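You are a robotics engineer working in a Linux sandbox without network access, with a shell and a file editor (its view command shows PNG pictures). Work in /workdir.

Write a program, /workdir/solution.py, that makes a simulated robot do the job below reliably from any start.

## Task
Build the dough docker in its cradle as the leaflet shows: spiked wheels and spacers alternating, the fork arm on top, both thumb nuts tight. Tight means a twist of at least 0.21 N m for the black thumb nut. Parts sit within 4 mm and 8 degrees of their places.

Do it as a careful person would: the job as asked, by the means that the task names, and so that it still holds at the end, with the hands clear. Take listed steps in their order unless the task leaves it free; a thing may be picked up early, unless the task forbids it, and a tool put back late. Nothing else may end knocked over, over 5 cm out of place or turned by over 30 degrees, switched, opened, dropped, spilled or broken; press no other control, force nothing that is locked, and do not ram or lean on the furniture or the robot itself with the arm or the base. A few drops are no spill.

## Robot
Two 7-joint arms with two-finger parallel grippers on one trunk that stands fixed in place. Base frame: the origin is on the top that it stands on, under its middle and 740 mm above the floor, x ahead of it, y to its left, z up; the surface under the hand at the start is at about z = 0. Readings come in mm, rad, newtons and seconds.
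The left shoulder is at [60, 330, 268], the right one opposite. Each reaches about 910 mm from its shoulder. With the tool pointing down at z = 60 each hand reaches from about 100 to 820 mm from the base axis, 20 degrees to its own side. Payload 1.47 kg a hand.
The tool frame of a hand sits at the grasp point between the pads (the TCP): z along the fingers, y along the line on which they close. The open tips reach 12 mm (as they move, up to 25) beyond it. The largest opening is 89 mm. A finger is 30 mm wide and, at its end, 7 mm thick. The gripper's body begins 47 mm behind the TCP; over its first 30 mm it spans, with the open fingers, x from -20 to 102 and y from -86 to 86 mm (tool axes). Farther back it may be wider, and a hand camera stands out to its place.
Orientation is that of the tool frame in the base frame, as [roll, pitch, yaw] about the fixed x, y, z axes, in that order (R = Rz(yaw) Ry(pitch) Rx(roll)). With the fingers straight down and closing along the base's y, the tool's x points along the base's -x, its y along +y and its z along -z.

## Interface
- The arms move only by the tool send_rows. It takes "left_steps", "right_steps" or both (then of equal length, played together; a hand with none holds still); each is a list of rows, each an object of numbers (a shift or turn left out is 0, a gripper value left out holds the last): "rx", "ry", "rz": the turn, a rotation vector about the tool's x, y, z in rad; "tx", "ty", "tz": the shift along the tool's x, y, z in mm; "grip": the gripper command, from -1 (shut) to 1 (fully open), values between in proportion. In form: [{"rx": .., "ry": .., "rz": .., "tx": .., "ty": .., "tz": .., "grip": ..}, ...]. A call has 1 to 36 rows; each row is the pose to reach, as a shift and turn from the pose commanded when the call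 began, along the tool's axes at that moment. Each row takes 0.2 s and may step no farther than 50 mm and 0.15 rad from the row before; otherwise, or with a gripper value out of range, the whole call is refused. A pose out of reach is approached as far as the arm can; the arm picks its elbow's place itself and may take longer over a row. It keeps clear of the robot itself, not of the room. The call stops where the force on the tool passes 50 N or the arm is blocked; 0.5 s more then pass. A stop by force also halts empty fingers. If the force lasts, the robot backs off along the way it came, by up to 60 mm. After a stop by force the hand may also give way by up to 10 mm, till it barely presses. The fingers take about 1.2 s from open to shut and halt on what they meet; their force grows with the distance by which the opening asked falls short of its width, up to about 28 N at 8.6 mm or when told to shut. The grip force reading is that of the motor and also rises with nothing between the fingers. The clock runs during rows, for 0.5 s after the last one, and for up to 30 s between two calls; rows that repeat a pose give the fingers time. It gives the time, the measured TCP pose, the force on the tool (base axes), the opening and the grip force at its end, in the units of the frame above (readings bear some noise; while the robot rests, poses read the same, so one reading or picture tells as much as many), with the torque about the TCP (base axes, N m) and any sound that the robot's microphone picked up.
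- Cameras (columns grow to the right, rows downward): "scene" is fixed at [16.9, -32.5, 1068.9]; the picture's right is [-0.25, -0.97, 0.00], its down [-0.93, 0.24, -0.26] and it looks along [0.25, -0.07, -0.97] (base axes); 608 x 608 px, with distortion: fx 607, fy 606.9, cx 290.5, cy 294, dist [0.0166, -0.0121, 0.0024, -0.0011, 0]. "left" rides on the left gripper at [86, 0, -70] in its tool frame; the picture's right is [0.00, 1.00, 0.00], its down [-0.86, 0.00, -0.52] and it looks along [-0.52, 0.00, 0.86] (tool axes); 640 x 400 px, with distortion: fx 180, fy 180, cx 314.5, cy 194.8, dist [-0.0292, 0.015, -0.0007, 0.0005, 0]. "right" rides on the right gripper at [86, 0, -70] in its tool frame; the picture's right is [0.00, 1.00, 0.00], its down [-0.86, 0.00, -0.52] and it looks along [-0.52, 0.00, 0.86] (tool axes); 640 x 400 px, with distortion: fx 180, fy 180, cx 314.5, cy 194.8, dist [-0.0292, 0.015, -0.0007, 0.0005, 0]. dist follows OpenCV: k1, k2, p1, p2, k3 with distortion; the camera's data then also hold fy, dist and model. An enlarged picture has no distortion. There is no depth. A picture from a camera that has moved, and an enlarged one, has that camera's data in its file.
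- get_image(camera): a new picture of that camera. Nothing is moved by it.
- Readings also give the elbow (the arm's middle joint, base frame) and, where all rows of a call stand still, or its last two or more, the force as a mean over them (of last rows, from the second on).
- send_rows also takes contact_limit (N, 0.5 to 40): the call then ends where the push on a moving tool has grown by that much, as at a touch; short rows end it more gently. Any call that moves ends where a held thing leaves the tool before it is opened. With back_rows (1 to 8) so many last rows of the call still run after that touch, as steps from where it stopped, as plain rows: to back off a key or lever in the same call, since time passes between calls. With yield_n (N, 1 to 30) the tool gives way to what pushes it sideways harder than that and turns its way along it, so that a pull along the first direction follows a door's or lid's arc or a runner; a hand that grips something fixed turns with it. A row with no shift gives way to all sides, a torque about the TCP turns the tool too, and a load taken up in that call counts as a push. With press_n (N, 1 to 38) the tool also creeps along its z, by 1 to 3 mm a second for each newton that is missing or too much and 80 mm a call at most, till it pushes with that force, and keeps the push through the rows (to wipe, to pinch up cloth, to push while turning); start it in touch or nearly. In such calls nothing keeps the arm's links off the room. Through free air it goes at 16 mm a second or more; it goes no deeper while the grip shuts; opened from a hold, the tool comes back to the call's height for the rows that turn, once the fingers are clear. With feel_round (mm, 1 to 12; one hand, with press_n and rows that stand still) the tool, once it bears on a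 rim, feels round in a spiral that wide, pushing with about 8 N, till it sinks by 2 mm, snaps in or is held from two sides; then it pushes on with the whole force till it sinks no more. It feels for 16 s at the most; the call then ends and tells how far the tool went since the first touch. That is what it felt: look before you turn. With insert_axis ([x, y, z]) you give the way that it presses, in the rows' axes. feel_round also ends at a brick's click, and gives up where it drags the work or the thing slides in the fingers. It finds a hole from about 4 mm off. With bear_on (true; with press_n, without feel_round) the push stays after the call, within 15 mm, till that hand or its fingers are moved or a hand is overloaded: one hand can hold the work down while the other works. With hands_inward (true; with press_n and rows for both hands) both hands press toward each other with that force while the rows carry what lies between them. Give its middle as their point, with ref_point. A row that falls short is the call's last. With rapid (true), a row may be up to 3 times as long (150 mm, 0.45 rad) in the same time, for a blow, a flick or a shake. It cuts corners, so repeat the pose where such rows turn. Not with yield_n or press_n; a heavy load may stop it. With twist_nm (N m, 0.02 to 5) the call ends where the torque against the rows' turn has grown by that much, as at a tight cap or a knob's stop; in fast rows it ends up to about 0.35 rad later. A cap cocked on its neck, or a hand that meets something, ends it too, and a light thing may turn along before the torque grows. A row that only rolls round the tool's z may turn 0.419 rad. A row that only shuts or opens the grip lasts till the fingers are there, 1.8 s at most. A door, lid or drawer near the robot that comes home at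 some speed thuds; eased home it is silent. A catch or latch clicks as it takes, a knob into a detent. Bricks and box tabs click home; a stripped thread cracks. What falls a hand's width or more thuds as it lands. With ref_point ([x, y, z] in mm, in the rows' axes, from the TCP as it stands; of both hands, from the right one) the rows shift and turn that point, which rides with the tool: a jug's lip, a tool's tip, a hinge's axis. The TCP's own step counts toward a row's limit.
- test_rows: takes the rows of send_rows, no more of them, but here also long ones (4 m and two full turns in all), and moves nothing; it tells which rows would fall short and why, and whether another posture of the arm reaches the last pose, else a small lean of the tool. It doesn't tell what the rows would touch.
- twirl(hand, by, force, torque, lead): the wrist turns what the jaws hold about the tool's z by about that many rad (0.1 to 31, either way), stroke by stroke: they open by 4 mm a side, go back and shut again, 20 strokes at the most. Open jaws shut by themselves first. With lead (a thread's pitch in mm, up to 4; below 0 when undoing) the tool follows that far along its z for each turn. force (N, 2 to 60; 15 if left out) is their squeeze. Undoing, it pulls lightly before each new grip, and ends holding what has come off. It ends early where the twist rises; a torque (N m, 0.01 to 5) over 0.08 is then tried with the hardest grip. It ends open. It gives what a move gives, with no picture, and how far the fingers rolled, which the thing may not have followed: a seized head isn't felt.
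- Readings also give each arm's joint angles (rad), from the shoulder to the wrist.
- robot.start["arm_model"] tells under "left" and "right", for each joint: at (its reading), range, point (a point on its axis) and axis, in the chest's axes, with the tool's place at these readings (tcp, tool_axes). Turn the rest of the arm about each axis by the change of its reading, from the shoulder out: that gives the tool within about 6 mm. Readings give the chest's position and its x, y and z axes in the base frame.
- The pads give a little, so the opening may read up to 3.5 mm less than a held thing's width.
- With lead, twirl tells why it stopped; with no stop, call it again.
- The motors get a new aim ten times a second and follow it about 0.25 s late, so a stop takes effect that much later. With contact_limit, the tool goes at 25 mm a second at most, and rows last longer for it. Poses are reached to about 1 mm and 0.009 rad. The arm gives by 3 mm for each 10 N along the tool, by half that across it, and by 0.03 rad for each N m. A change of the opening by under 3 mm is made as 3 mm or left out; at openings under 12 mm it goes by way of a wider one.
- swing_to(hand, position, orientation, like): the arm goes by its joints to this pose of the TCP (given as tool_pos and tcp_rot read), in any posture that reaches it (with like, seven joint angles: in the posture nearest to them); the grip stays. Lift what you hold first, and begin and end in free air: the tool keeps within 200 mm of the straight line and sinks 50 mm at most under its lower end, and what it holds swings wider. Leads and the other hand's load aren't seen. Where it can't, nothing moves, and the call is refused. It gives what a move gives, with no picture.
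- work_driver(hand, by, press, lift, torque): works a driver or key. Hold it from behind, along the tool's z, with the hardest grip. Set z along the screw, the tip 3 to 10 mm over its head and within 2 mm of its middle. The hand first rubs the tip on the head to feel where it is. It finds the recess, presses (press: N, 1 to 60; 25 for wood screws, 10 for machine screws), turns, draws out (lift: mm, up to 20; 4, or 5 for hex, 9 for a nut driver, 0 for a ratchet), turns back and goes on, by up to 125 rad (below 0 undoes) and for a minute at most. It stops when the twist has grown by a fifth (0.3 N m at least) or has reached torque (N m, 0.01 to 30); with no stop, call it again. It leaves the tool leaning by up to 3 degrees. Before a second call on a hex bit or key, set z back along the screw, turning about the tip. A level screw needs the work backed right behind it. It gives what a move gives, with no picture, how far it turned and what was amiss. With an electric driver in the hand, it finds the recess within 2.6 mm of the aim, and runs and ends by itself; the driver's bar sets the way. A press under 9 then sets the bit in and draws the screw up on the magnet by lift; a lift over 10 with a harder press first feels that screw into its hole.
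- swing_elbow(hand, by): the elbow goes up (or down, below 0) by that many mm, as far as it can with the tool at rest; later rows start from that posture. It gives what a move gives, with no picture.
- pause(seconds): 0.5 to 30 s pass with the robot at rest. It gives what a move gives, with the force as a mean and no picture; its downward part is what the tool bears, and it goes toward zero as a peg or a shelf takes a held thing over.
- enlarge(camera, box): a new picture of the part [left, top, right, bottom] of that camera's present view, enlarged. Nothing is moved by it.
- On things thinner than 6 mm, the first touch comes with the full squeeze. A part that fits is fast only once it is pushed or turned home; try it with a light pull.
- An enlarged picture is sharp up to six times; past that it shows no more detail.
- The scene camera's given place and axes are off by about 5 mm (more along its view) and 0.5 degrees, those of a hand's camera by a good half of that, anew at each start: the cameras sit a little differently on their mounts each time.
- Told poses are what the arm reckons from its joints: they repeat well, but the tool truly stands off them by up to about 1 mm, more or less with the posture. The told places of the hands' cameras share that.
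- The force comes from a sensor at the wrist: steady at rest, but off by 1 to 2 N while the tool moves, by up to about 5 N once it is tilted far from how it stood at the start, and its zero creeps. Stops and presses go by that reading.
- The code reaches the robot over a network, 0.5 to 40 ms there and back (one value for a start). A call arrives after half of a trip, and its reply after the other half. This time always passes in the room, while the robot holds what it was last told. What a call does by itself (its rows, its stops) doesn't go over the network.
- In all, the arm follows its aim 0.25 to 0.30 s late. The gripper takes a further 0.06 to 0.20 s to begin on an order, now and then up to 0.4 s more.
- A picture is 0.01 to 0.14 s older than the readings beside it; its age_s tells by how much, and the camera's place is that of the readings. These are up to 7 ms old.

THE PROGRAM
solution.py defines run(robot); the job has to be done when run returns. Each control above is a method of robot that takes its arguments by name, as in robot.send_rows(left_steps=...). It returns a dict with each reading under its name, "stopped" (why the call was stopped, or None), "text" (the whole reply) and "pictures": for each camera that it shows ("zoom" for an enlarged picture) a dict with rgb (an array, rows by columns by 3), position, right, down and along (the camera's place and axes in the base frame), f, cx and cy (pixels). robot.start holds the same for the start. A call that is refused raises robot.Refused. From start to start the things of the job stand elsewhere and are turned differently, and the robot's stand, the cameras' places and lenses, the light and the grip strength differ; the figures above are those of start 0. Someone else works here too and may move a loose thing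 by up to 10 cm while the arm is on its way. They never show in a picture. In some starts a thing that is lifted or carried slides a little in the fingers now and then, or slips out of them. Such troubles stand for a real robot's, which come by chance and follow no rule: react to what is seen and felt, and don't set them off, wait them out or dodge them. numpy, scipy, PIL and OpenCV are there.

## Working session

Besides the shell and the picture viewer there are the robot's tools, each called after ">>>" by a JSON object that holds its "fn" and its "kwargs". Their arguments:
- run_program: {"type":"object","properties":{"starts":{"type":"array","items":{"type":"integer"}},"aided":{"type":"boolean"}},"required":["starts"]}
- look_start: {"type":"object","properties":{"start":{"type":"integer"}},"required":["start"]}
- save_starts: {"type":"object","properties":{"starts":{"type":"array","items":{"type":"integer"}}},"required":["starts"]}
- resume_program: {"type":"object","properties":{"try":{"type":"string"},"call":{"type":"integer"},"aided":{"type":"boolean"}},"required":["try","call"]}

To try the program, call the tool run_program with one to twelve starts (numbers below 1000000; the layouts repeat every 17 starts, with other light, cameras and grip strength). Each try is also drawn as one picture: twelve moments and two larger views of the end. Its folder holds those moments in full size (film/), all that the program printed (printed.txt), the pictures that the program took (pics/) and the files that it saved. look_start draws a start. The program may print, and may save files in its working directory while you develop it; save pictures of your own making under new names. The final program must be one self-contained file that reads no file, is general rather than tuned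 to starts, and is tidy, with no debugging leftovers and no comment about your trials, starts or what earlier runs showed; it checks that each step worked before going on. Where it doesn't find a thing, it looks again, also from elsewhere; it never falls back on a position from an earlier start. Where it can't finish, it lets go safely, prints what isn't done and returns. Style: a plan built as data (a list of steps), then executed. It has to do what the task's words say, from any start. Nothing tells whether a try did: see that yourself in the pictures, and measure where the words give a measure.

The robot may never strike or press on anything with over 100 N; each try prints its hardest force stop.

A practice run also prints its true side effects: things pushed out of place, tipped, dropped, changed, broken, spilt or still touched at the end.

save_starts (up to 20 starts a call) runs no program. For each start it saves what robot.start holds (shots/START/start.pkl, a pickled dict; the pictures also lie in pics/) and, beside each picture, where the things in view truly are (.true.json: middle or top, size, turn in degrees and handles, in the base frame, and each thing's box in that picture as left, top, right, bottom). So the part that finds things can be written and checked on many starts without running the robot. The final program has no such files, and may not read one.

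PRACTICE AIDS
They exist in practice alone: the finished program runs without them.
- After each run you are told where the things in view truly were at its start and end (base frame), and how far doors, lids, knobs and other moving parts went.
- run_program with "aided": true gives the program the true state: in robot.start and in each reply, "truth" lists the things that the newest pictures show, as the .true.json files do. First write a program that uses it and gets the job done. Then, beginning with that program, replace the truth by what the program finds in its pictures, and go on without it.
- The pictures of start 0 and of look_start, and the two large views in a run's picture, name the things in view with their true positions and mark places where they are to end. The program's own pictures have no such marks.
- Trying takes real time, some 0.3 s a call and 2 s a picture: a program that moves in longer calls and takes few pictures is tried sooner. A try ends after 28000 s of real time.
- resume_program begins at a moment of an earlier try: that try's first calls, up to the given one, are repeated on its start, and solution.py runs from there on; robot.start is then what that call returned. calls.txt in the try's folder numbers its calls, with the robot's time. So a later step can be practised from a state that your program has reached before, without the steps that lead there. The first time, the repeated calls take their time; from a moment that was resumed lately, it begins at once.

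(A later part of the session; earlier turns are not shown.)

```bash
cd /workdir && cat src/i_fitter.py
```

```text
# ---------------------------------------------------------------- handling the parts

ATTEMPTS = 12
TIGHTENING = 0.3        # N m, comfortably over the 0.21 asked for
THREAD_PITCH = 1.0
DRAG = 45.0             # how far a hemmed-in part is dragged
STROKE = 2.5            # how far the wrist turns a nut in one go
LEANS = np.radians(np.arange(-180, 180, 15))
STEEPEST = -0.55        # the tool's z points at least this much downward in a grasp
LAYING_LEANS = (-0.7, 0.85)
# Grasps, each a tool pose and a width, for a frame that has fallen: by the post it can be stood up again,
# by the handle only be laid elsewhere.
BY_POST = [(Grip(14.0, bite, (-25, 0, height), side * math.pi / 2, lean).tool(), 14.0) for height in (98, 118)
           for lean, bite in ((0.3, 3), (-0.8, 0), (0.8, 0), (1.0, 3), (-1.0, 3), (1.2, 6), (-1.2, 6), (1.2, 3),
                              (-1.2, 3), (-1.35, 5), (1.45, 7), (1.45, 4)) for side in (1, -1)]
BY_HANDLE = [(pose((x, 0, HANDLE_HEIGHT), (roll, 0, 0)) @ Grip(27.0, bite, heading=heading, lean=lean).tool(), 27.0)
             for x in (22, 44) for lean, bite in ((0, 7), (0.4, 3), (-0.4, 3))
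             for roll in (1.6, -1.6, 1.2, -1.2, 2, -2) for heading in (0, math.pi)]
PAD_SHIFTS = grid(sorted(np.arange(-12, 12.1, 1.5), key=abs), [0], np.arange(8, -0.6, -0.5))
# Where a part is tried on its guide, along the tool's x and y. The camera looks along x, the less certain way.
TAPS = ((-0.2, 0), (0.6, 0), (-1.0, 0), (-0.2, 0), (-0.2, 0.8), (-0.2, -0.8), (1.4, 0), (-1.8, 0),
        (0.6, 0.9), (-1.0, -0.9), (0.6, -0.9), (-1.0, 0.9), (2.2, 0), (-2.6, 0), (0, 1.7), (0, -1.7))
ASIDES = (0, 0.8, -0.8, 0, 1.5, -1.5, 0.4, -0.4, 2.2, -2.2)     # where the frame is tried, across its pocket


@dataclass(eq=False)
class Step:
    """One part to be fitted."""
    words: str
    shape: Shape
    host: Shape
    seat: np.ndarray        # the part's final pose in the host's axes
    guide_top: float        # the height, on the host, of the pocket's rim or of the stud's tip
    thread: float = 0.0     # how far above its seat it comes to rest before it is screwed down
    dip: float = 0.0        # the tilt with which it goes in toe first

    @property
    def entry(self):
        """The height above the seat at which the part hangs just clear of its guide."""
        return self.guide_top + 12 - self.shape.foot(self.seat)

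    @property
    def toe_down(self):
        return turned_about(HEEL, (0, -self.dip, 0))

    def release(self, load):
        """The height above the seat at which the stud would come too near the gripper's body,
        or the finger tips would meet what lies under the part."""
        tool = self.seat @ inverse(load.frame)
        tips = apply(tool, tip_reach(load.width) * UP)
        return max(self.guide_top - 40 - tool[2, 3], self.shape.foot(self.seat) - tips[2], 0.0)

    def at(self, host, seat, height):
        return host.frame @ pose((0, 0, height)) @ seat


def righted(thing):
    """The same pose of a part with its better side up: square on its floor if it lies flat, and else,
    if the part is round, with its y axis level."""
    shape, frame = thing.shape, thing.frame
    if shape.reversible and frame[2, 2] < 0:
        frame = frame @ pose(turn=(math.pi, 0, 0))
    flat = upright(thing.position, yaw_of(frame))
    if tilt_of(frame) < min(0.04, 2 / shape.size) and abs(shape.gap(flat)) < 3:
        return shifted(flat, -shape.gap(flat) * UP)
    return frame if shape.period else frame @ upright(0, math.atan2(frame[2, 1], frame[2, 0]))


class Fitter:
    """Picks the parts up and fits them."""

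    def __init__(self, bench, pilot, scout):
        self.bench, self.pilot, self.scout = bench, pilot, scout
        self.failed = []        # tool poses at which a pick came to nothing
        self.offered = None     # the arm that has held this step's part over its guide, and the seat
        self.unscrewed = 0.0    # how far this step's nut still has to go down

    # ---- planning

    def awkwardness(self, arm, tool):
        """Low where the last joint stands near its middle."""
        inward = arm.kinematics.shoulder - tool[:3, 3]
        return abs(wrap(heading_of(tool) - math.atan2(inward[1], inward[0])))

    def way_in(self, arm, step, load):
        """For a load in the hand: the seat, the route to it and a posture from which to sight it, or None."""
        host, grasp = self.bench.the(step.host), inverse(load.frame)
        release, spared = step.release(load), self.bench.all_of(step.shape)

        def cost(seat):
            beside_post = abs(abs(heading_of(seat @ grasp)) - 2.3)
            return beside_post + 0.3 * self.awkwardness(arm, host.frame @ seat @ grasp)

        for seat in sorted((step.seat @ upright(0, turn) for turn in step.shape.turns), key=cost):
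            goal = step.at(host, seat, release) @ grasp
            route = self.pilot.route(arm, goal, load, TIGHT, step.entry - release, spared)
            dipped = step.at(host, seat, release) @ step.toe_down @ grasp
            if route is None or arm.kinematics.trace(route.joints, route.top, dipped, 0.06) is None:
                continue
            for aside in (0.55, -0.55):
                lookout = shifted(route.top, 85 * compass(heading_of(route.top) + aside))
                joints = arm.kinematics.trace(route.joints, route.top, lookout, 0.08)
                if joints is not None and is_clear(apply(lookout, arm.cloud), self.pilot.obstacles(arm, *spared), 8):
                    return seat, route, lookout, joints
        return None

    def way_to(self, arm, thing, grasps, spare):
        """The route to the first of the grasps, each a tool pose on the thing and a width, that can be taken."""
        for grasp, width in grasps:
            goal = thing.frame @ grasp
            if goal[2, 2] < STEEPEST and all(np.linalg.norm(twist_between(other, goal) * ((1,), (30,))) > 6
                                             for other in self.failed):
                route = self.pilot.route(arm, goal, Thing(thing.shape, inverse(grasp), width), spare, spared=[thing])
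                if route:
                    return route
        return None

    def square_grasps(self, arm, thing, grip):
        """The ways to take a part in a grip from which it can be fitted, the handiest first."""
        grasps = [(grip.tool(turn), grip.width) for turn in thing.shape.turns]
        return sorted(grasps, key=lambda grasp: self.awkwardness(arm, thing.frame @ grasp[0]))

    def tips_fit(self, thing, width, spare, tool, shifts):
        """For which shifts of the tool the fingers' ends, open or shut to a width, keep clear of all but a thing."""
        tips = np.vstack([hand_cloud(width + play, spare) for play in (0, JAW_PLAY[spare])])
        points = apply(tool, tips[tips[:, 2] > tip_reach(width) - 14] + shifts[:, None])
        near = [solid for solid in self.bench.obstacles(thing) if solid.distance(thing.position) < 70]
        return np.all([solid.distance(points).min(1) > 0.35 for solid in near], axis=0)

    def leaning_grasps(self, arm, thing, spare):
        """Grasps across a part's usual width, first those from which it can best be laid down flat."""
        if thing.shape is FRAME:
            return BY_POST + BY_HANDLE
        grip, options = thing.shape.grips[0], []
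        contacts = grid((-grip.spread, grip.spread), [0], np.linspace(-4, 4, 9))
        for turn, lean in itertools.product(thing.shape.turns, LEANS):
            grasp = replace(grip, bite=0.0, lean=lean).tool(turn)
            tool = thing.frame @ grasp
            if tool[2, 2] < STEEPEST and abs(tool[2, 1]) < 0.5:
                along, _, behind = (PAD_SHIFTS[:, None] + apply(pose(turn=(0, -lean, 0)), contacts)).T
                depths = np.clip(np.minimum(behind, FINGER_HALF_WIDTH - np.abs(along)), 0, 8).reshape(2, 9, -1)
                depths = depths.mean(1).min(0) * self.tips_fit(thing, grip.width, spare, tool, PAD_SHIFTS)
                left_over = abs(lean - np.clip(lean, *LAYING_LEANS))
                if depths.max() > 1:
                    cost = (10 * left_over + abs(lean) + 3 * abs(tool[2, 1]) + 3 / depths.max()
                            + 0.2 * self.awkwardness(arm, tool))
                    options.append((cost, grasp @ pose(PAD_SHIFTS[depths.argmax()]), grip.width))
        return [option[1:] for option in sorted(options, key=lambda option: option[0])]

    def free_bearings(self, arm, thing):
        """The directions in which a part can be dragged, first those that lead to the most room."""
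        bench, hull = self.bench, thing.hull + 2 * UP
        obstacles = self.pilot.obstacles(arm, thing)
        bearings = [bearing for bearing in yaw_of(bench.board) + np.arange(24) * math.pi / 12
                    if is_clear(np.vstack(np.linspace(hull, hull + DRAG * compass(bearing), 8)[1:]), obstacles, -1.5)]
        return sorted(bearings, key=lambda bearing: -bench.room_above(thing.position + DRAG * compass(bearing), thing))

    def dragging_poses(self, arm, thing, bearing):
        """Tool poses with a corner of the shut fingers in the hole of a flat ring, or else just behind the part."""
        shape, track, options = thing.shape, upright(thing.position, bearing), []
        hooked, rear = thing.lies_flat and shape is not FORK, apply(inverse(track), thing.hull)[:, 0].min()
        offsets = (grid((0, 2, 4), (0, 2, -2), [-shape.foot(np.eye(4))]) if hooked
                   else grid(rear - np.arange(15), (0, 2, -2, 4, -4), (1, 3, 5)))
        places, costs = apply(track, offsets), np.abs(offsets) @ (0.5, 1, 1)
        outward = math.atan2(*(thing.position - arm.kinematics.shoulder)[1::-1])
        corners = grid((-FINGER_HALF_WIDTH, FINGER_HALF_WIDTH), (-7, 7), [tip_reach(0)])
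        for toward, lean, turn, side in itertools.product(outward + np.array([0, -0.3, 0.3, -1.3, 1.3, -2.5, 2.5]),
                                                          (0.5, 0.7), (0.7, 2.4, 1.1, 2.0, 1.85), (1, -1)):
            tool = pose(turn=lean * compass(toward + math.pi / 2)) @ tool_pose(0, toward + side * turn)
            shifts = (places - min(apply(tool, corners), key=lambda corner: corner[2])) @ tool[:3, :3]
            points = apply(inverse(tool), thing.hull) - shifts[:, None]
            gaps = np.min([solid.distance(points).min(1) for solid in hand_solids(0)], axis=0)
            fitting = self.tips_fit(thing, 0, BARE, tool, shifts) & (hooked | (gaps > 0.8))
            if fitting.any():
                options.append((costs[fitting].min(), tool @ pose(shifts[fitting][costs[fitting].argmin()])))
        return [tool for _, tool in sorted(options, key=lambda option: option[0])]

    def way_to_drag(self, arm, thing):
        """A route to where the shut fingers can drag a part, and the shift by which to drag it; or None."""
        obstacles = self.pilot.obstacles(arm, thing)
        options = ((bearing, self.dragging_poses(arm, thing, bearing)) for bearing in self.free_bearings(arm, thing))
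        for bearing, tools in itertools.islice((option for option in options if option[1]), 4):
            for tool in tools:
                end, load = shifted(tool, DRAG * compass(bearing)), Thing(thing.shape, inverse(tool) @ thing.frame, 0.1)
                if is_clear(apply(end, hand_cloud(0, BARE)), obstacles):
                    route = self.pilot.route(arm, tool, load, BARE, spared=[thing])
                    if route and arm.kinematics.trace(route.joints, route.top, end, 0.04) is not None:
                        return route, DRAG * compass(bearing)
        return None

    def way_to_stand(self, arm, load, taker):
        """A route on which to put the frame on a free spot, on or behind the board, where the taker can take it;
        or None. It is stood up if the grasp allows that, and else laid on its side."""
        bench, obstacles, grasp = self.bench, self.bench.obstacles(), inverse(load.frame)
        upright_grasps = [(grip.tool(), grip.width) for grip in FRAME.grips]
        spots = [bench.board @ upright((x, y, -BOARD_TOP * (x > 160)), yaw) for x, y, yaw in grid(
            (*range(-80, 81, 20), 240, 260, 280), np.arange(-360, 361, 30), np.arange(12) * math.pi / 6)]

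        def cost(stance):
            return (abs(level_distance(apply(stance @ grasp, (0, 0, -247)), arm.kinematics.shoulder) - 380)
                    + abs(level_distance(stance[:3, 3], taker.kinematics.shoulder) - 450))

        for attitude, grasps in ((TIPPED, upright_grasps), *((side, BY_POST[:18]) for side in SIDELONG)):
            if apply(attitude @ grasp, hand_cloud(round(load.width)))[:, 2].min() < 1:
                continue
            for stance in sorted((spot @ attitude for spot in spots), key=cost):
                resting = Thing(FRAME, stance)
                if is_clear(resting.hull + 9 * UP, obstacles, 8):
                    route = self.pilot.route(arm, stance @ grasp, load, TIGHT)
                    if route and self.way_to(taker, resting, grasps, TIGHT):
                        return route
        return None

    def way_down(self, arm, load, taker):
        """A route on which to lay a load on a free spot of the board within the taker's easy reach, or None."""
        bench, shape = self.bench, load.shape
        spots = apply(bench.board, grid(np.arange(-120, 121, 20), np.arange(-400, 401, 20), [0]))
        room = bench.room_above(spots)
        for hand in (arm, taker):
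            distance = np.linalg.norm((spots - hand.kinematics.shoulder)[:, :2], axis=1)
            room[(distance < 270) | (distance > 610)] = 0
        costs = np.linalg.norm(spots - arm.tool[:3, 3], axis=1) / 5 - np.minimum(room - shape.size, 55)
        axis = load.frame[:3, 2]
        lean = np.clip(math.atan2(axis[0], -axis[2]), *LAYING_LEANS)
        cloud = np.vstack([hand_cloud(round(load.width)), load.hull])
        for index in [index for index in np.argsort(costs) if room[index] > shape.size + 15][:40]:
            tools = [tool_pose(spots[index], heading, lean) for heading in np.arange(12) * math.pi / 6]
            for tool in sorted(tools, key=lambda tool: self.awkwardness(arm, tool)):
                tool = shifted(tool, spots[index] - (tool @ load.frame)[:3, 3])
                tool = shifted(tool, (BOARD_TOP + 1 - apply(tool, cloud)[:, 2].min()) * UP)
                route = self.pilot.route(arm, tool, load, TIGHT)
                if route:
                    return route
        return None

    # ---- moving

    def settle(self, arm, goal, short=3.0):
        """Goes gently down to a goal; a touch a little short of it is good enough."""
        if arm.line(goal, 2.5, contact_limit=5.0) and np.linalg.norm(goal[:3, 3] - arm.tool[:3, 3]) > short:
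            raise Trouble(f"the {arm.name} hand met something on its way down")

    def pick(self, arm, thing, route):
        shape, grasp, width = thing.shape, inverse(route.load.frame), route.load.width
        say('PICK', arm.name, shape.name, thing.position, 'heading %.0f tilt %.0f' % (math.degrees(heading_of(route.goal)), 180 - math.degrees(tilt_of(route.goal))), inverse(grasp)[:3, 3], width)
< truncated lines 246-270 >
...elf.pilot.travel(arm, route.joints, route.top, route.way_out)
        arm.open_to(0.0)
        arm.glide(shifted(route.goal, route.rise * UP))
        self.bench.things.remove(thing)
        arm.line(shifted(route.goal, 4 * UP), 2.5, contact_limit=2.0)
        arm.line(shifted(route.goal, -6 * thing.lies_flat * UP), 1.0, contact_limit=2.0)
        arm.line(shifted(arm.aim, shift), 2.0, contact_limit=6.0)
        self.scout.search_near(thing.position + shift / 2)

    def lay_down(self, arm, taker):
        """Lays what the hand holds on a free spot; returns how it should now lie."""
        load, is_frame = arm.load, arm.load.shape is FRAME
        route = (self.way_to_stand if is_frame else self.way_down)(arm, load, taker)
        if route is None:
            raise Trouble(f"there is no free spot for the {load.shape.name}")
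        resting = route.goal @ load.frame
        say('LAY', resting[:3, 3], 'tilt %.0f' % math.degrees(tilt_of(resting)), 'yaw %.0f' % math.degrees(yaw_of(resting)), route.joints)
        self.pilot.travel(arm, route.joints, route.top, route.way_out)
        if is_frame:        # it swings in the fingers as it is turned up
            resting = shifted(resting, -4 * UP)
            with contextlib.suppress(Trouble):
                self.measure_load(arm, arm.look(apply(arm.tool, load.hull)), 0.65, HINT)
        arm.glide(shifted(resting, route.rise * UP) @ inverse(load.frame))
        self.settle(arm, resting @ inverse(load.frame), short=15.0)
        arm.open_to(route.opening)
        resting = arm.tool @ load.frame
        if is_frame and resting[2, 2] > 0.5:
            arm.glide(shifted(arm.aim, 85 * resting[:3, 2]))
        return resting

    def restage(self, arm, taker):
        """Lays what the hand holds down and looks how it came to lie."""
        shape, self.offered = arm.load.shape, None
        guess = self.lay_down(arm, taker)
        self.scout.note(shape, *self.scout.examine(shape, guess))
        self.scout.search_near(guess[:3, 3])

    def fetch(self, step):
        """Gets a part squarely into a hand that can fit it, first moving the part if it lies awkwardly."""
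        shape = step.shape
        for _ in range(5):
            arms = sorted(self.bench.arms, key=lambda arm: arm.parked)
            takers = [(arm, grip) for grip in shape.grips for arm in arms
                      if self.way_in(arm, step, Thing(shape, inverse(grip.tool()), grip.width))]
            if not takers:
                raise Trouble(f"neither hand can reach the {shape.name}'s place")
            self.bench.the(shape)
            host = self.bench.the(step.host)
            parts = sorted(self.bench.all_of(shape), key=lambda part: level_distance(part.position, host.position))
            for part in parts:
                part.frame = righted(part)
            for spare, part, (arm, grip) in itertools.product((ROOMY, TIGHT), parts, takers):
                route = self.way_to(arm, part, self.square_grasps(arm, part, grip), spare)
                if route:
                    self.pick(arm, part, route)
                    return arm
            self.move_aside(parts, takers[0][0])
        raise Trouble(f"the {shape.name} will not lie so that it can be taken")

    def move_aside(self, parts, taker):
        """Moves one of the parts to a free spot, taking it in whatever way it can be taken."""
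        options = [(part, arm) for part in parts for arm in sorted(
            self.bench.arms, key=lambda arm: level_distance(arm.kinematics.shoulder, part.position))]
        for spare, (part, arm) in itertools.product((TIGHT, SNUG), options):
            route = self.way_to(arm, part, self.leaning_grasps(arm, part, spare), spare)
            if route:
                self.pick(arm, part, route)
                return self.restage(arm, taker)
        for part, arm in options:
            way = part.shape is not FRAME and self.way_to_drag(arm, part)
            if way:
                return self.drag(arm, part, *way)
        self.failed.clear()
        self.bench.things = [thing for thing in self.bench.things if thing not in parts]
        raise Trouble(f"neither hand can get hold of the {parts[0].shape.name}")

    @staticmethod
    def measure_load(arm, view, most_swing=0.3, enough=FAIR):
        """Measures anew how the part sits in the fingers."""
        load, tool = arm.load, arm.tool
        score, frame = find_in_fingers(load, tool, (tip_reach(load.width) - 5) * UP, view, most_swing)
        say('held', round(score, 2), (inverse(tool) @ frame)[:3, 3], 'by', (inverse(tool) @ frame - load.frame)[:3, 3], np.degrees(tool[:3, :3].T @ turn_of(frame @ inverse(tool @ load.frame))))
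        if score < enough:
            raise Trouble(f"the {load.shape.name} cannot be made out in the fingers")
        load.frame = inverse(tool) @ frame

    def sight(self, arm, host, views):
        """Measures anew, from one picture, where the host stands and how the part sits in the fingers."""
        held = Thing(arm.load.shape, arm.tool @ arm.load.frame)
        underside = held.hull[held.hull[:, 2] < held.hull[:, 2].min() + 12]
        guides = host.hull[np.linalg.norm((host.hull - underside.mean(0)) * (1, 1, 2), axis=1) < 95]
        view = self.scout.look(arm, host, np.vstack([underside, guides]), 6.0)
        self.scout.follow(host, views + [view.behind(held.solids)])
        self.measure_load(arm, view)

    def insert(self, arm, step):
        """Lowers the part in the hand onto its guide and lets go."""
        host, load = self.bench.the(step.host), arm.load
        way = self.way_in(arm, step, load)
        if way is None:
            self.restage(arm, arm)
            raise Trouble(f"the {step.shape.name} could not be fitted the way it was held")
        seat, route, lookout, joints = way
        self.pilot.travel(arm, joints, lookout)
        views = [self.scout.look(arm, host).behind(Thing(load.shape, arm.tool @ load.frame).solids)]
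        self.scout.follow(host, views)
        arm.line(route.top)
        arm.way_out, self.offered, self.unscrewed = route.way_out, (arm, seat), step.thread
        if step.shape is FRAME:     # a small slip moves its foot a long way
            self.sight(arm, host, views)
        attempt, offsets = (self.slip_in, ASIDES) if step.dip else (self.slip_on, TAPS)
        for offset in offsets:
            arm.glide(step.at(host, seat, step.entry + 3) @ inverse(load.frame))
            self.sight(arm, host, views)
            if attempt(arm, step, host, seat, offset):
                arm.open_to(route.opening)
                return
        raise Trouble(f"the {step.shape.name} does not go onto its place")

    def slip_in(self, arm, step, cradle, seat, aside):
        """Tries the frame in its pocket, and tells whether it is in. The toe goes down till the heel meets the rim,
        then on to the pocket's end, where the heel drops in as well."""
        held, grasp = arm.load.frame, inverse(arm.load.frame)
        start = step.at(cradle, seat, step.entry) @ pose((2.5, aside, 0)) @ step.toe_down @ grasp
        arm.glide(start)
        slack = (start - arm.tool)[:3, :3] @ apply(held, FOOT)      # the arm leaves small turns out
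        arm.glide(shifted(start, slack - 4 * UP))
        say('slack', slack)
        for move in (pose((0, 0, -20)), pose((-4, 0, 0)), pose((0, 0, -8)), inverse(step.toe_down), pose((0, 0, -12))):
            arm.line(arm.aim @ held @ move @ grasp, 2.0, contact_limit=4.0)
            say('foot', apply(inverse(cradle.frame) @ arm.tool @ held, ((-100, 0, 0), HEEL)).ravel(), aside)
        return apply(inverse(cradle.frame) @ arm.tool @ held, FOOT)[2] < 0.4 * POCKET_DEPTH

    def slip_on(self, arm, step, host, seat, offset):
        """Tries a part on its stud; tells whether it got far enough down to be let go."""
        grasp, release = inverse(arm.load.frame) @ pose((*offset, 0)), step.release(arm.load)
        arm.glide(step.at(host, seat, step.entry - 4) @ grasp)
        arm.line(step.at(host, seat, release if release > 3 else step.thread - 4) @ grasp, 2.0, contact_limit=4.0)
        height = (inverse(host.frame @ seat) @ arm.tool @ arm.load.frame)[2, 3]
        say('height', round(height, 2), 'of', round(release, 1), step.thread, offset, 'at', (inverse(arm.tool) @ step.at(host, seat, height) - arm.load.frame)[:2, 3] * -1)
        if step.thread and height < step.thread - 3:
            raise Trouble("the nut does not come to rest on the stud")
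        return height < release + step.thread + 2.5

    def return_to(self, arm, step):
        """Brings the open hand back over a nut that sits on its stud."""
        host = self.bench.the(step.host)
        nut = Thing(step.shape, step.at(host, step.seat, self.unscrewed))
        route = self.way_to(arm, nut, self.square_grasps(arm, nut, step.shape.grips[0]), TIGHT)
        if route is None:
            raise NoWay(f"the {arm.name} hand cannot get back to the nut")
        self.pilot.travel(arm, route.joints, route.top)
        arm.open_to(route.opening)
        self.scout.follow(host, [self.scout.look(arm, host)])

    def tighten(self, arm, step):
        """Screws a nut down until the wrist feels the tightening torque. The hand is wound back first,
        so that its strokes keep to the middle of the wrist's range and leave the elbow at rest."""
        host = self.bench.the(step.host)
        for _ in range(8):
            turn, back = heading_of(inverse(host.frame) @ arm.tool), arm.roll + STROKE / 2
            for share in (0.5, 1.0) if abs(back) > 1.5 else (1.0,):
                grasp = step.shape.grips[0].tool(turn + share * back)
                arm.glide(step.at(host, step.seat, self.unscrewed + 4) @ grasp)
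            self.settle(arm, step.at(host, step.seat, self.unscrewed) @ grasp)
            stopped = arm.call("twirl", hand=arm.name, by=6 * STROKE, force=15, torque=TIGHTENING, lead=THREAD_PITCH)
            self.unscrewed = max(self.unscrewed - THREAD_PITCH * arm.readings["fingers rolled"] / (2 * math.pi), 0.0)
            if stopped and "torque" in stopped and self.unscrewed < step.thread / 3:
                return
            if stopped:
                raise Trouble(f"the nut stopped turning before it was down: {stopped}")
        raise Trouble("the nut turns without getting tight")

    def find_on_guide(self, step, seat, views):
        """The support and the pose of a part that should sit on its seat, but may be caught above it."""
        shape, host = step.shape, self.bench.the(step.host)
        views = [view.behind(host.solids) for view in views]
        guesses = [host.frame @ seat @ upright(0, turn) for turn in ((0, -0.17, 0.17) if shape is WHEEL else (0,))]
        seated = best_fit(shape, guesses, views, SEATED, 2.0)
        if shape is FRAME:
            caught = best_fit(shape, [guesses[0] @ perch for perch in ON_THE_RIM], views, ANYHOW)
        else:
            rises = np.arange(-3, step.entry, 1.5)[:, None] * host.frame[:3, 2]
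            caught = best_match(shape, guesses, rises, views, LYING)
        return caught if caught[0] > seated[0] + 0.08 else seated

    def check(self, arm, step, seat):
        """Sees that the part sits on its seat, and books it as built."""
        bench, shape, host = self.bench, step.shape, self.bench.the(step.host)
        self.pilot.rise(arm)
        for take_views in (lambda: [self.scout.look(arm, host, Thing(shape, host.frame @ seat).hull, 25.0)],
                           lambda: self.scout.views_of(host)):
            score, frame = self.find_on_guide(step, seat, take_views())
            error = inverse(host.frame @ seat) @ frame
            say('CHECK', step.words, round(score, 2), error[:3, 3], np.degrees(turn_of(error)))
            aside, askew = math.hypot(*error[:2, 3]), tilt_of(error) * shape.size
            if score > HINT and aside < 3 and askew < 4 and -5 < error[2, 3] < 3:
                if shape is FRAME:
                    bench.things.remove(host)
                    bench.things.append(Thing(FRAME, frame))
                    bench.built.append(Thing(CRADLE, inverse(frame) @ host.frame))
                else:
                    bench.built.append(Thing(shape, seat))
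                return
        if score > SURE and shape in (FRAME, FORK):     # these can be taken off again
            bench.things.append(Thing(shape, frame))
        raise Trouble(f"the {shape.name} is not on its seat")

    def perform(self, step):
        """Fits a part, unless one has left the hand over the guide and lies nowhere else, and checks it."""
        holder = next((arm for arm in self.bench.arms if arm.load), None)
        if holder or not self.offered or self.bench.missing(step.shape) <= 0:
            self.offered = None
            self.insert(holder or self.fetch(step), step)
        elif step.thread:
            self.return_to(self.offered[0], step)
        arm, seat = self.offered
        if step.thread:
            self.tighten(arm, step)
        self.check(arm, step, seat)

    def take_stock(self):
        """Takes the hand up and finds what is missing; if nothing is, what the hand holds is laid down to be
        taken afresh."""
        arm = min(self.bench.arms, key=lambda arm: arm.parked)
        self.pilot.rise(arm)
        if not self.scout.surveyed:
            self.scout.survey()
        elif any(self.bench.missing(shape) > 0 for shape in KINDS):
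            self.scout.search_near(arm.tool[:3, 3])
        elif arm.load and arm.load.shape is not FRAME:
            self.restage(arm, arm)

    def accomplish(self, step):
        """Tries a step until it is done or the attempts are used up; tells whether it is done."""
        self.offered, self.failed = None, []
        for attempt in range(ATTEMPTS):
            try:
                if attempt or not self.scout.surveyed:
                    self.take_stock()
                self.perform(step)
                return True
            except Trouble as trouble:
                print(f"Trouble with the {step.words}: {trouble}.")
        return False

    def let_go(self, arm):
        """Lays what the hand holds on a free spot, or else lowers it until something bears it."""
        with contextlib.suppress(Trouble):
            self.lay_down(arm, arm)
        if arm.load:
            arm.line(shifted(arm.aim, -apply(arm.aim, arm.cloud)[:, 2].min() * UP), 5.0, contact_limit=4.0)
            arm.open_to(arm.opening + JAW_PLAY[TIGHT])

    def withdraw(self):
        """Leaves the hands empty and clear of the work."""
        for arm in sorted(self.bench.arms, key=lambda arm: arm.parked) if self.scout.surveyed else ():
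            try:
                if arm.load:
                    self.let_go(arm)
                self.pilot.park(arm)
            except Trouble as trouble:
                print(f"Trouble in withdrawing: {trouble}.")
```

```bash
cd /workdir && sed -n 240,275p src/i_fitter.py; cat src/j_plan.py; cat src/f_arm.py
```

```text
        if arm.line(goal, 2.5, contact_limit=5.0) and np.linalg.norm(goal[:3, 3] - arm.tool[:3, 3]) > short:
            raise Trouble(f"the {arm.name} hand met something on its way down")

    def pick(self, arm, thing, route):
        shape, grasp, width = thing.shape, inverse(route.load.frame), route.load.width
        say('PICK', arm.name, shape.name, thing.position, 'heading %.0f tilt %.0f' % (math.degrees(heading_of(route.goal)), 180 - math.degrees(tilt_of(route.goal))), inverse(grasp)[:3, 3], width)
        self.failed.append(route.goal)
        self.pilot.travel(arm, route.joints, route.top, route.way_out)
        arm.open_to(route.opening)
        views = [self.scout.look(arm, thing)]
        self.scout.follow(thing, views)
        arm.glide(shifted(thing.frame @ grasp, route.rise * UP + 20 * route.way_out))
        views.append(self.scout.look(arm, thing))
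        self.scout.follow(thing, views)
        goal = thing.frame @ grasp
        arm.glide(shifted(goal, route.rise * UP))
        self.bench.things.remove(thing)
        self.settle(arm, goal)
        arm.send([{"grip": -1.0}], None)
        shut = arm.opening
        if abs(shut - width) > 3:
            arm.open_to(route.opening)
            raise Trouble(f"the fingers shut to {shut:.0f} mm, which is not the {shape.name}")
        arm.load = Thing(shape, inverse(arm.tool) @ thing.frame, width)
        self.pilot.rise(arm)
        self.failed.pop()

    def drag(self, arm, thing, route, shift):
        """Drags a part that is too hemmed in to be grasped, and looks where it came to lie."""
        say('DRAG', arm.name, thing.position, shift, route.goal[:3, 3], route.goal[:3, 2], math.degrees(heading_of(route.goal)))
        self.pilot.travel(arm, route.joints, route.top, route.way_out)
        arm.open_to(0.0)
        arm.glide(shifted(route.goal, route.rise * UP))
        self.bench.things.remove(thing)
        arm.line(shifted(route.goal, 4 * UP), 2.5, contact_limit=2.0)
        arm.line(shifted(route.goal, -6 * thing.lies_flat * UP), 1.0, contact_limit=2.0)
# ---------------------------------------------------------------- the job

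def make_plan():
    """The leaflet's steps in their order."""
    plan = [Step("frame in the cradle", FRAME, CRADLE, pose(-FOOT), POCKET_DEPTH, dip=0.045)]
    height = COLLAR_TOP
    for index in range(WHEEL.count + SPACER.count):
        shape = (WHEEL, SPACER)[index % 2]
        half = -shape.foot(np.eye(4))
        plan.append(Step(f"{shape.name} {index // 2 + 1} on the axle", shape, FRAME,
                         AXLE @ pose((0, 0, height + half)), STUD_TOP))
        height += 2 * half
    plan.append(Step("fork arm on the studs", FORK, FRAME, (AXLE + POST) / 2 @ pose((0, 0, SHOULDER + 3)), STUD_TOP))
    for name, column in (("axle", AXLE), ("post", POST)):
        plan.append(Step(f"thumb nut tight on the {name}", NUT, FRAME, column @ pose((0, 0, SHOULDER + 14.4)),
                         STUD_TOP, thread=6.0))
    return plan


def run(robot):
    readings = dict(robot.start)
    bench = Bench(robot.start, [Arm(robot, readings, name) for name in ("right", "left")])
    pilot = Pilot(bench)
    fitter = Fitter(bench, pilot, Scout(robot, bench, pilot))
    plan = make_plan()
    while plan and fitter.accomplish(plan[0]):
        plan.pop(0)
    fitter.withdraw()
    print("Not done: " + "; ".join(step.words for step in plan) + "." if plan else "The dough docker is built.")
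# ---------------------------------------------------------------- the arms

FULL_OPENING, EMPTY = 88.8, 2.5
FINGER_HALF_WIDTH = 15.0
ROOMY, TIGHT, SNUG, BARE = 5.0, 1.5, 0.4, 0.0       # room to spare round the fingers
KEEP_OUT = 72.0     # the radius of a link, with the distance that the robot keeps from it
ELBOW_BENDS = (0.55, 3.08)      # from nearly stretched to where the forearm nears the shoulder
SWIVELS = (0.25, -0.25, 0.5, -0.5, 0.8, -0.8)


def tip_reach(opening):
    """How far the finger tips stand beyond the TCP; they swing on links 55 mm long."""
    return math.sqrt(55.0 ** 2 - (opening / 2 - 8.9) ** 2) - 30.0


def hand_solids(opening, spare=0.0):
    """The gripper in the tool frame. `spare` widens the fingers, and the rest by three times as much."""
    tip, inner, wide = tip_reach(opening), opening / 2, 3 * spare
    solids = [box((-24 - wide, 24 + wide), (-52 - wide, 52 + wide), (-100, -47 + wide))]
    for side in (1, -1):
        for half_width, thickness, z in ((FINGER_HALF_WIDTH, 7, (-38, 0)), (10, 13, (-45, -15)),
                                         (16, 17, (-75, -38)), (10, 42 + spare, (-95, -48))):
            solids.append(box((-half_width - spare, half_width + spare),
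                              (side * inner, side * (inner + thickness + spare)), tip + np.array(z)))
    return solids


@functools.lru_cache(None)
def hand_cloud(opening, spare=TIGHT):
    """Points on the gripper, its camera and its flange, with some room to spare."""
    behind = [box((-45, 45), (-60, 60), (-200, -100)), box((-65, -25), (-26, 26), (-128, -70)),
              box((25, 80), (-15, 15), (-140, -85)), box((62, 103), (-28, 28), (-110, -61))]
    return np.vstack([solid.skin(6) for solid in hand_solids(opening, spare)]
                     + [Solid(solid.frame, solid.half + 2 * spare).skin(8) for solid in behind])


def wrap_wrist(joints):
    return np.r_[joints[:4], wrap(joints[4:])]


class Kinematics:
    """One arm's chain of joints, from the robot's own arm model."""

    def __init__(self, model, chest):
        self.rest = np.array(model["at"])
        self.limits = np.array(model["range"])
        self.limits[3] = ELBOW_BENDS
        self.points = np.array(model["point"]) + chest
        self.axes = unit(np.array(model["axis"]))
        self.tool = pose(np.array(model["tcp"]) + chest, turn_of(np.array(model["tool_axes"]).T))
        self.shoulder = self.points[0]

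    def forward(self, joints):
        """The tool's pose, and a point on each joint's axis with that axis."""
        chain, points, axes = np.eye(4), [], []
        for point, axis, angle in zip(self.points, self.axes, joints - self.rest):
            points.append(apply(chain, point))
            axes.append(chain[:3, :3] @ axis)
            link = pose(turn=axis * angle)
            link[:3, 3] = point - link[:3, :3] @ point
            chain = chain @ link
        return chain @ self.tool, np.array(points), np.array(axes)

    def steer(self, joints, target, free=1.0):
        """The posture for a tool pose that takes the least turning of the free joints, or None."""
        for _ in range(15):
            tool, points, axes = self.forward(joints)
            spin = cv2.Rodrigues(target[:3, :3] @ tool[:3, :3].T)[0].ravel()
            error = np.r_[(target[:3, 3] - tool[:3, 3]) / 300, spin]
            if np.abs(error).max() < 5e-4:
                return joints
            jacobian = np.vstack([np.cross(axes, tool[:3, 3] - points).T / 300, axes.T]) * free
            step = free * (jacobian.T @ np.linalg.solve(jacobian @ jacobian.T + 1e-5 * np.eye(6), error))
            joints = joints + step * min(1.0, 0.5 / np.abs(step).max())
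        return None

    def postures(self, target):
        """Postures for a tool pose: with the elbow up, then with it swung ever farther to either side."""
        reach = target[:3, 3] - 247 * target[:3, 2] - self.shoulder
        if np.linalg.norm(reach) > 730:
            return
        plain = np.array([math.atan2(reach[1], reach[0]) * np.sign(self.axes[0, 2]), 0, 0, 2.0, 0, 1.2, 0])
        tool, _, axes = self.forward(plain)
        plain[6] = yaw_of(inverse(tool) @ target) * np.sign(axes[6] @ tool[:3, 2])
        plain = self.steer(plain, target, free=np.arange(7) != 2)
        if plain is None:
            return
        yield wrap_wrist(plain)
        wrist = self.forward(plain)[1][5] - self.shoulder
        axis = unit(np.array([math.hypot(*wrist[:2]), 0, wrist[2]]))
        for swivel in SWIVELS:
            upper_arm = Rotation.from_rotvec(swivel * axis) * Rotation.from_rotvec((0, plain[1], 0))
            angles = upper_arm.as_euler("ZYZ")
            if abs(angles[2]) > math.pi / 2:
                angles = wrap(angles * (1, -1, 1) + (math.pi, 0, math.pi))
            joints = self.steer(np.r_[plain[0] + angles[0], angles[1:], plain[3:]], target, free=(0.2,) * 3 + (1,) * 4)
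            if joints is not None:
                yield wrap_wrist(joints)

    def leeway(self, joints):
        """How far a posture is from the joints' ends and from a straight wrist."""
        if joints is None:
            return -math.inf
        return min(*(joints - self.limits[:, 0]), *(self.limits[:, 1] - joints), abs(joints[5]) + 0.1)

    def trace(self, joints, start, end, slack):
        """The posture after a straight move, or None if the move would leave the arm no leeway."""
        slack = min(slack, self.leeway(joints) - 0.005)
        for target in between(start, end, 35):
            joints, before = self.steer(joints, target), joints
            if self.leeway(joints) < slack or np.abs(joints - before).max() > 0.45:
                return None
        return joints

    def spine(self, joints):
        """The shoulder, the elbow, the wrist and the flange."""
        tool, points, _ = self.forward(joints)
        return np.array([points[1], points[3], points[5], apply(tool, (0, 0, -200))])

    def core(self, joints):
        """Points along the middle of the elbow, of the forearm, which bows out beside the wrist, and of the wrist."""
        tool, points, axes = self.forward(joints)
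        elbow, wrist = points[3], points[5]
        back = axes[4] * np.sign(axes[4] @ (elbow - wrist))
        bow = wrist - 40 * axes[5] * np.sign(axes[0, 2])
        return np.vstack([elbow + 25 * axes[3], elbow - 25 * axes[3], np.linspace(wrist, wrist + 300 * back, 8),
                          np.linspace(bow, bow + 120 * back, 4), apply(tool, grid([0], [0], (-200, -265)))])


class Arm:
    """One arm with its gripper and its camera."""

    def __init__(self, robot, readings, name):
        self.robot, self.readings, self.name = robot, readings, name
        self.kinematics = Kinematics(robot.start["arm_model"][name], np.array(robot.start["chest position"]))
        self.lens = robot.start["pictures"][name]
        self.mount = inverse(self.tool) @ camera_frame(self.lens)
        self.mend = np.eye(4)       # the camera's true pose in its told frame
        self.aim = self.tool        # the pose last commanded
        self.load = None            # the thing held, posed in the tool frame
        self.way_out = UP           # the direction in which the hand came down
        self.parking = self.folded(0.7)
        white = View(self.lens).colour(apply(self.tool, grid([24], np.arange(-24, 25, 3), [-54])))
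        self.balance = white.min() / white      # takes out the colour cast, going by the gripper's white body

    def folded(self, bearing):
        """A drawn-in posture, turned outward by an angle."""
        outward = np.sign(self.kinematics.shoulder[1] * self.kinematics.axes[0, 2])
        return np.array([bearing * outward, -0.85, 0.0, 2.25, 0.0, 1.74, 0.0])

    def read(self, what):
        return np.array(self.readings[f"{self.name}_{what}"], float)

    @property
    def tool(self):
        return pose(self.read("tool_pos"), Rotation.from_euler("xyz", self.read("tcp_rot")).as_rotvec())

    @property
    def joints(self):
        return self.read("joint angles")

    @property
    def roll(self):
        """How far the last joint is turned from its middle, about the tool's z."""
        tool, _, axes = self.kinematics.forward(self.joints)
        return self.joints[6] * np.sign(axes[6] @ tool[:3, 2])

    @property
    def opening(self):
        return float(np.clip(self.read("grip_width"), 0, FULL_OPENING))

    @property
    def cloud(self):
        """Points on the hand and on what it holds, in the tool frame."""
        return np.vstack([hand_cloud(round(self.opening)), *([self.load.hull] if self.load else [])])

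    @property
    def parked(self):
        return np.abs(self.joints - self.parking).max() < 0.3

    def housing(self, joints):
        """The room that the robot keeps free round the shoulder's motor, which stands out to the inner side."""
        _, points, axes = self.kinematics.forward(joints)
        side = axes[1] * np.sign(axes[0, 2])
        upper_arm = axes[2] * np.sign(axes[2] @ (points[3] - points[1]))
        return [rod(points[1] - KEEP_OUT * side, points[1] + 146 * side, KEEP_OUT),
                rod(points[1] + 75 * side, points[1] + 75 * side + 150 * upper_arm, KEEP_OUT)]

    def solids(self, joints):
        """The room that the robot keeps free round the arm in a posture."""
        spine, tool = self.kinematics.spine(joints), self.kinematics.forward(joints)[0]
        return [*(rod(start, end, KEEP_OUT) for start, end in zip(spine, spine[1:])), *self.housing(joints),
                box((-85, 128), (-108, 108), (-200, 45)).at(tool)]

    def call(self, control, aim=None, **arguments):
        """Works a control that moves the arm, takes in the readings, and tells why it stopped, if it did."""
        try:
            reply = getattr(self.robot, control)(**arguments)
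        except self.robot.Refused as refusal:
            raise NoWay(f"the {self.name} arm refused: {refusal}") from refusal
        self.readings.update(reply)
        self.aim = self.tool
        load = self.load
        if load and (self.opening < EMPTY or "left the tool" in (reply["stopped"] or "")):
            with contextlib.suppress(Trouble):
                self.open_to(load.width + 12)       # the fingers may have shut on something else
            raise Trouble(f"the {load.shape.name} slipped out of the fingers")
        if load and self.opening < load.width - 8:
            self.load = Thing(load.shape, load.frame, self.opening)
            raise Trouble(f"the {load.shape.name} slipped in the fingers")
        if aim is not None and not reply["stopped"]:
            if (np.linalg.norm(twist_between(aim, self.aim), axis=1) > (5, 0.04)).any():
                raise Trouble(f"the {self.name} hand fell short of its aim")
            self.aim = aim
        return reply["stopped"]

    def send(self, rows, aim, **options):
        return self.call("send_rows", aim, **{f"{self.name}_steps": rows}, **options)

    def can_reach(self, target):
        return self.kinematics.trace(self.joints, self.aim, target, 0.04) is not None

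    def line(self, target, pace=25.0, **options):
        """Moves straight to a pose, by about `pace` mm a row; tells why it stopped early, if it did."""
        if not self.can_reach(target):
            raise NoWay(f"the {self.name} arm cannot follow a straight line there")
        count = min(len(between(self.aim, target, pace)), 36)
        twist = twist_between(self.aim, target).ravel()
        rows = [dict(zip(("tx", "ty", "tz", "rx", "ry", "rz"), (twist * (row + 1) / count).tolist()))
                for row in range(count)]
        if level_distance(np.abs(target[:3, 3]), np.abs(self.kinematics.shoulder)) < 270:
            verdict = self.robot.test_rows(**{f"{self.name}_steps": rows})["text"]
            if "short" in verdict:
                raise NoWay(verdict)
        start, way = self.aim, target[:3, 3] - self.aim[:3, 3]
        stopped = self.send(rows, target, **options)
        if stopped:
            share = (self.tool[:3, 3] - start[:3, 3]) @ way / max(way @ way, 1e-6)
            self.aim = start @ pose(*twist.reshape(2, 3) * share)
        return stopped

    def glide(self, target):
        """Moves straight through what should be free air, ready to stop at a touch."""
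        if self.line(target, 10.0, contact_limit=7.0):
            raise Trouble(f"the {self.name} hand met something on its way")

    def swing(self, joints, target=None):
        target = self.kinematics.forward(joints)[0] if target is None else target
        orientation = Rotation.from_matrix(target[:3, :3]).as_euler("xyz")
        stopped = self.call("swing_to", target, hand=self.name, position=target[:3, 3].tolist(),
                            orientation=orientation.tolist(), like=joints.tolist())
        if stopped:
            raise Trouble(f"the {self.name} arm was stopped: {stopped}")

    def open_to(self, opening):
        self.load = None
        if abs(opening - self.opening) > 2:
            self.send([{"grip": float(np.clip(2 * opening / FULL_OPENING - 1, -1, 1))}], self.aim)

    def wide_view(self, tool):
        """What the camera would take in with the tool at that pose."""
        view = View(self.lens, screens=[solid.at(tool) for solid in hand_solids(self.opening)])
        view.frame = tool @ self.mount @ self.mend
        return view

    def look(self, points):
        """An enlarged picture that holds the given points."""
        wide = self.wide_view(self.tool)
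        pixels = wide.project(points)
        low = np.clip(np.floor(pixels.min(0)), 0, wide.size - 16)
        high = np.clip(np.ceil(pixels.max(0)), low + 16, wide.size)
        picture = self.robot.enlarge(camera=self.name, box=[int(edge) for edge in (*low, *high)])["pictures"]["zoom"]
        return View({**picture, "rgb": picture["rgb"] * self.balance}, self.mend, wide.screens)
```

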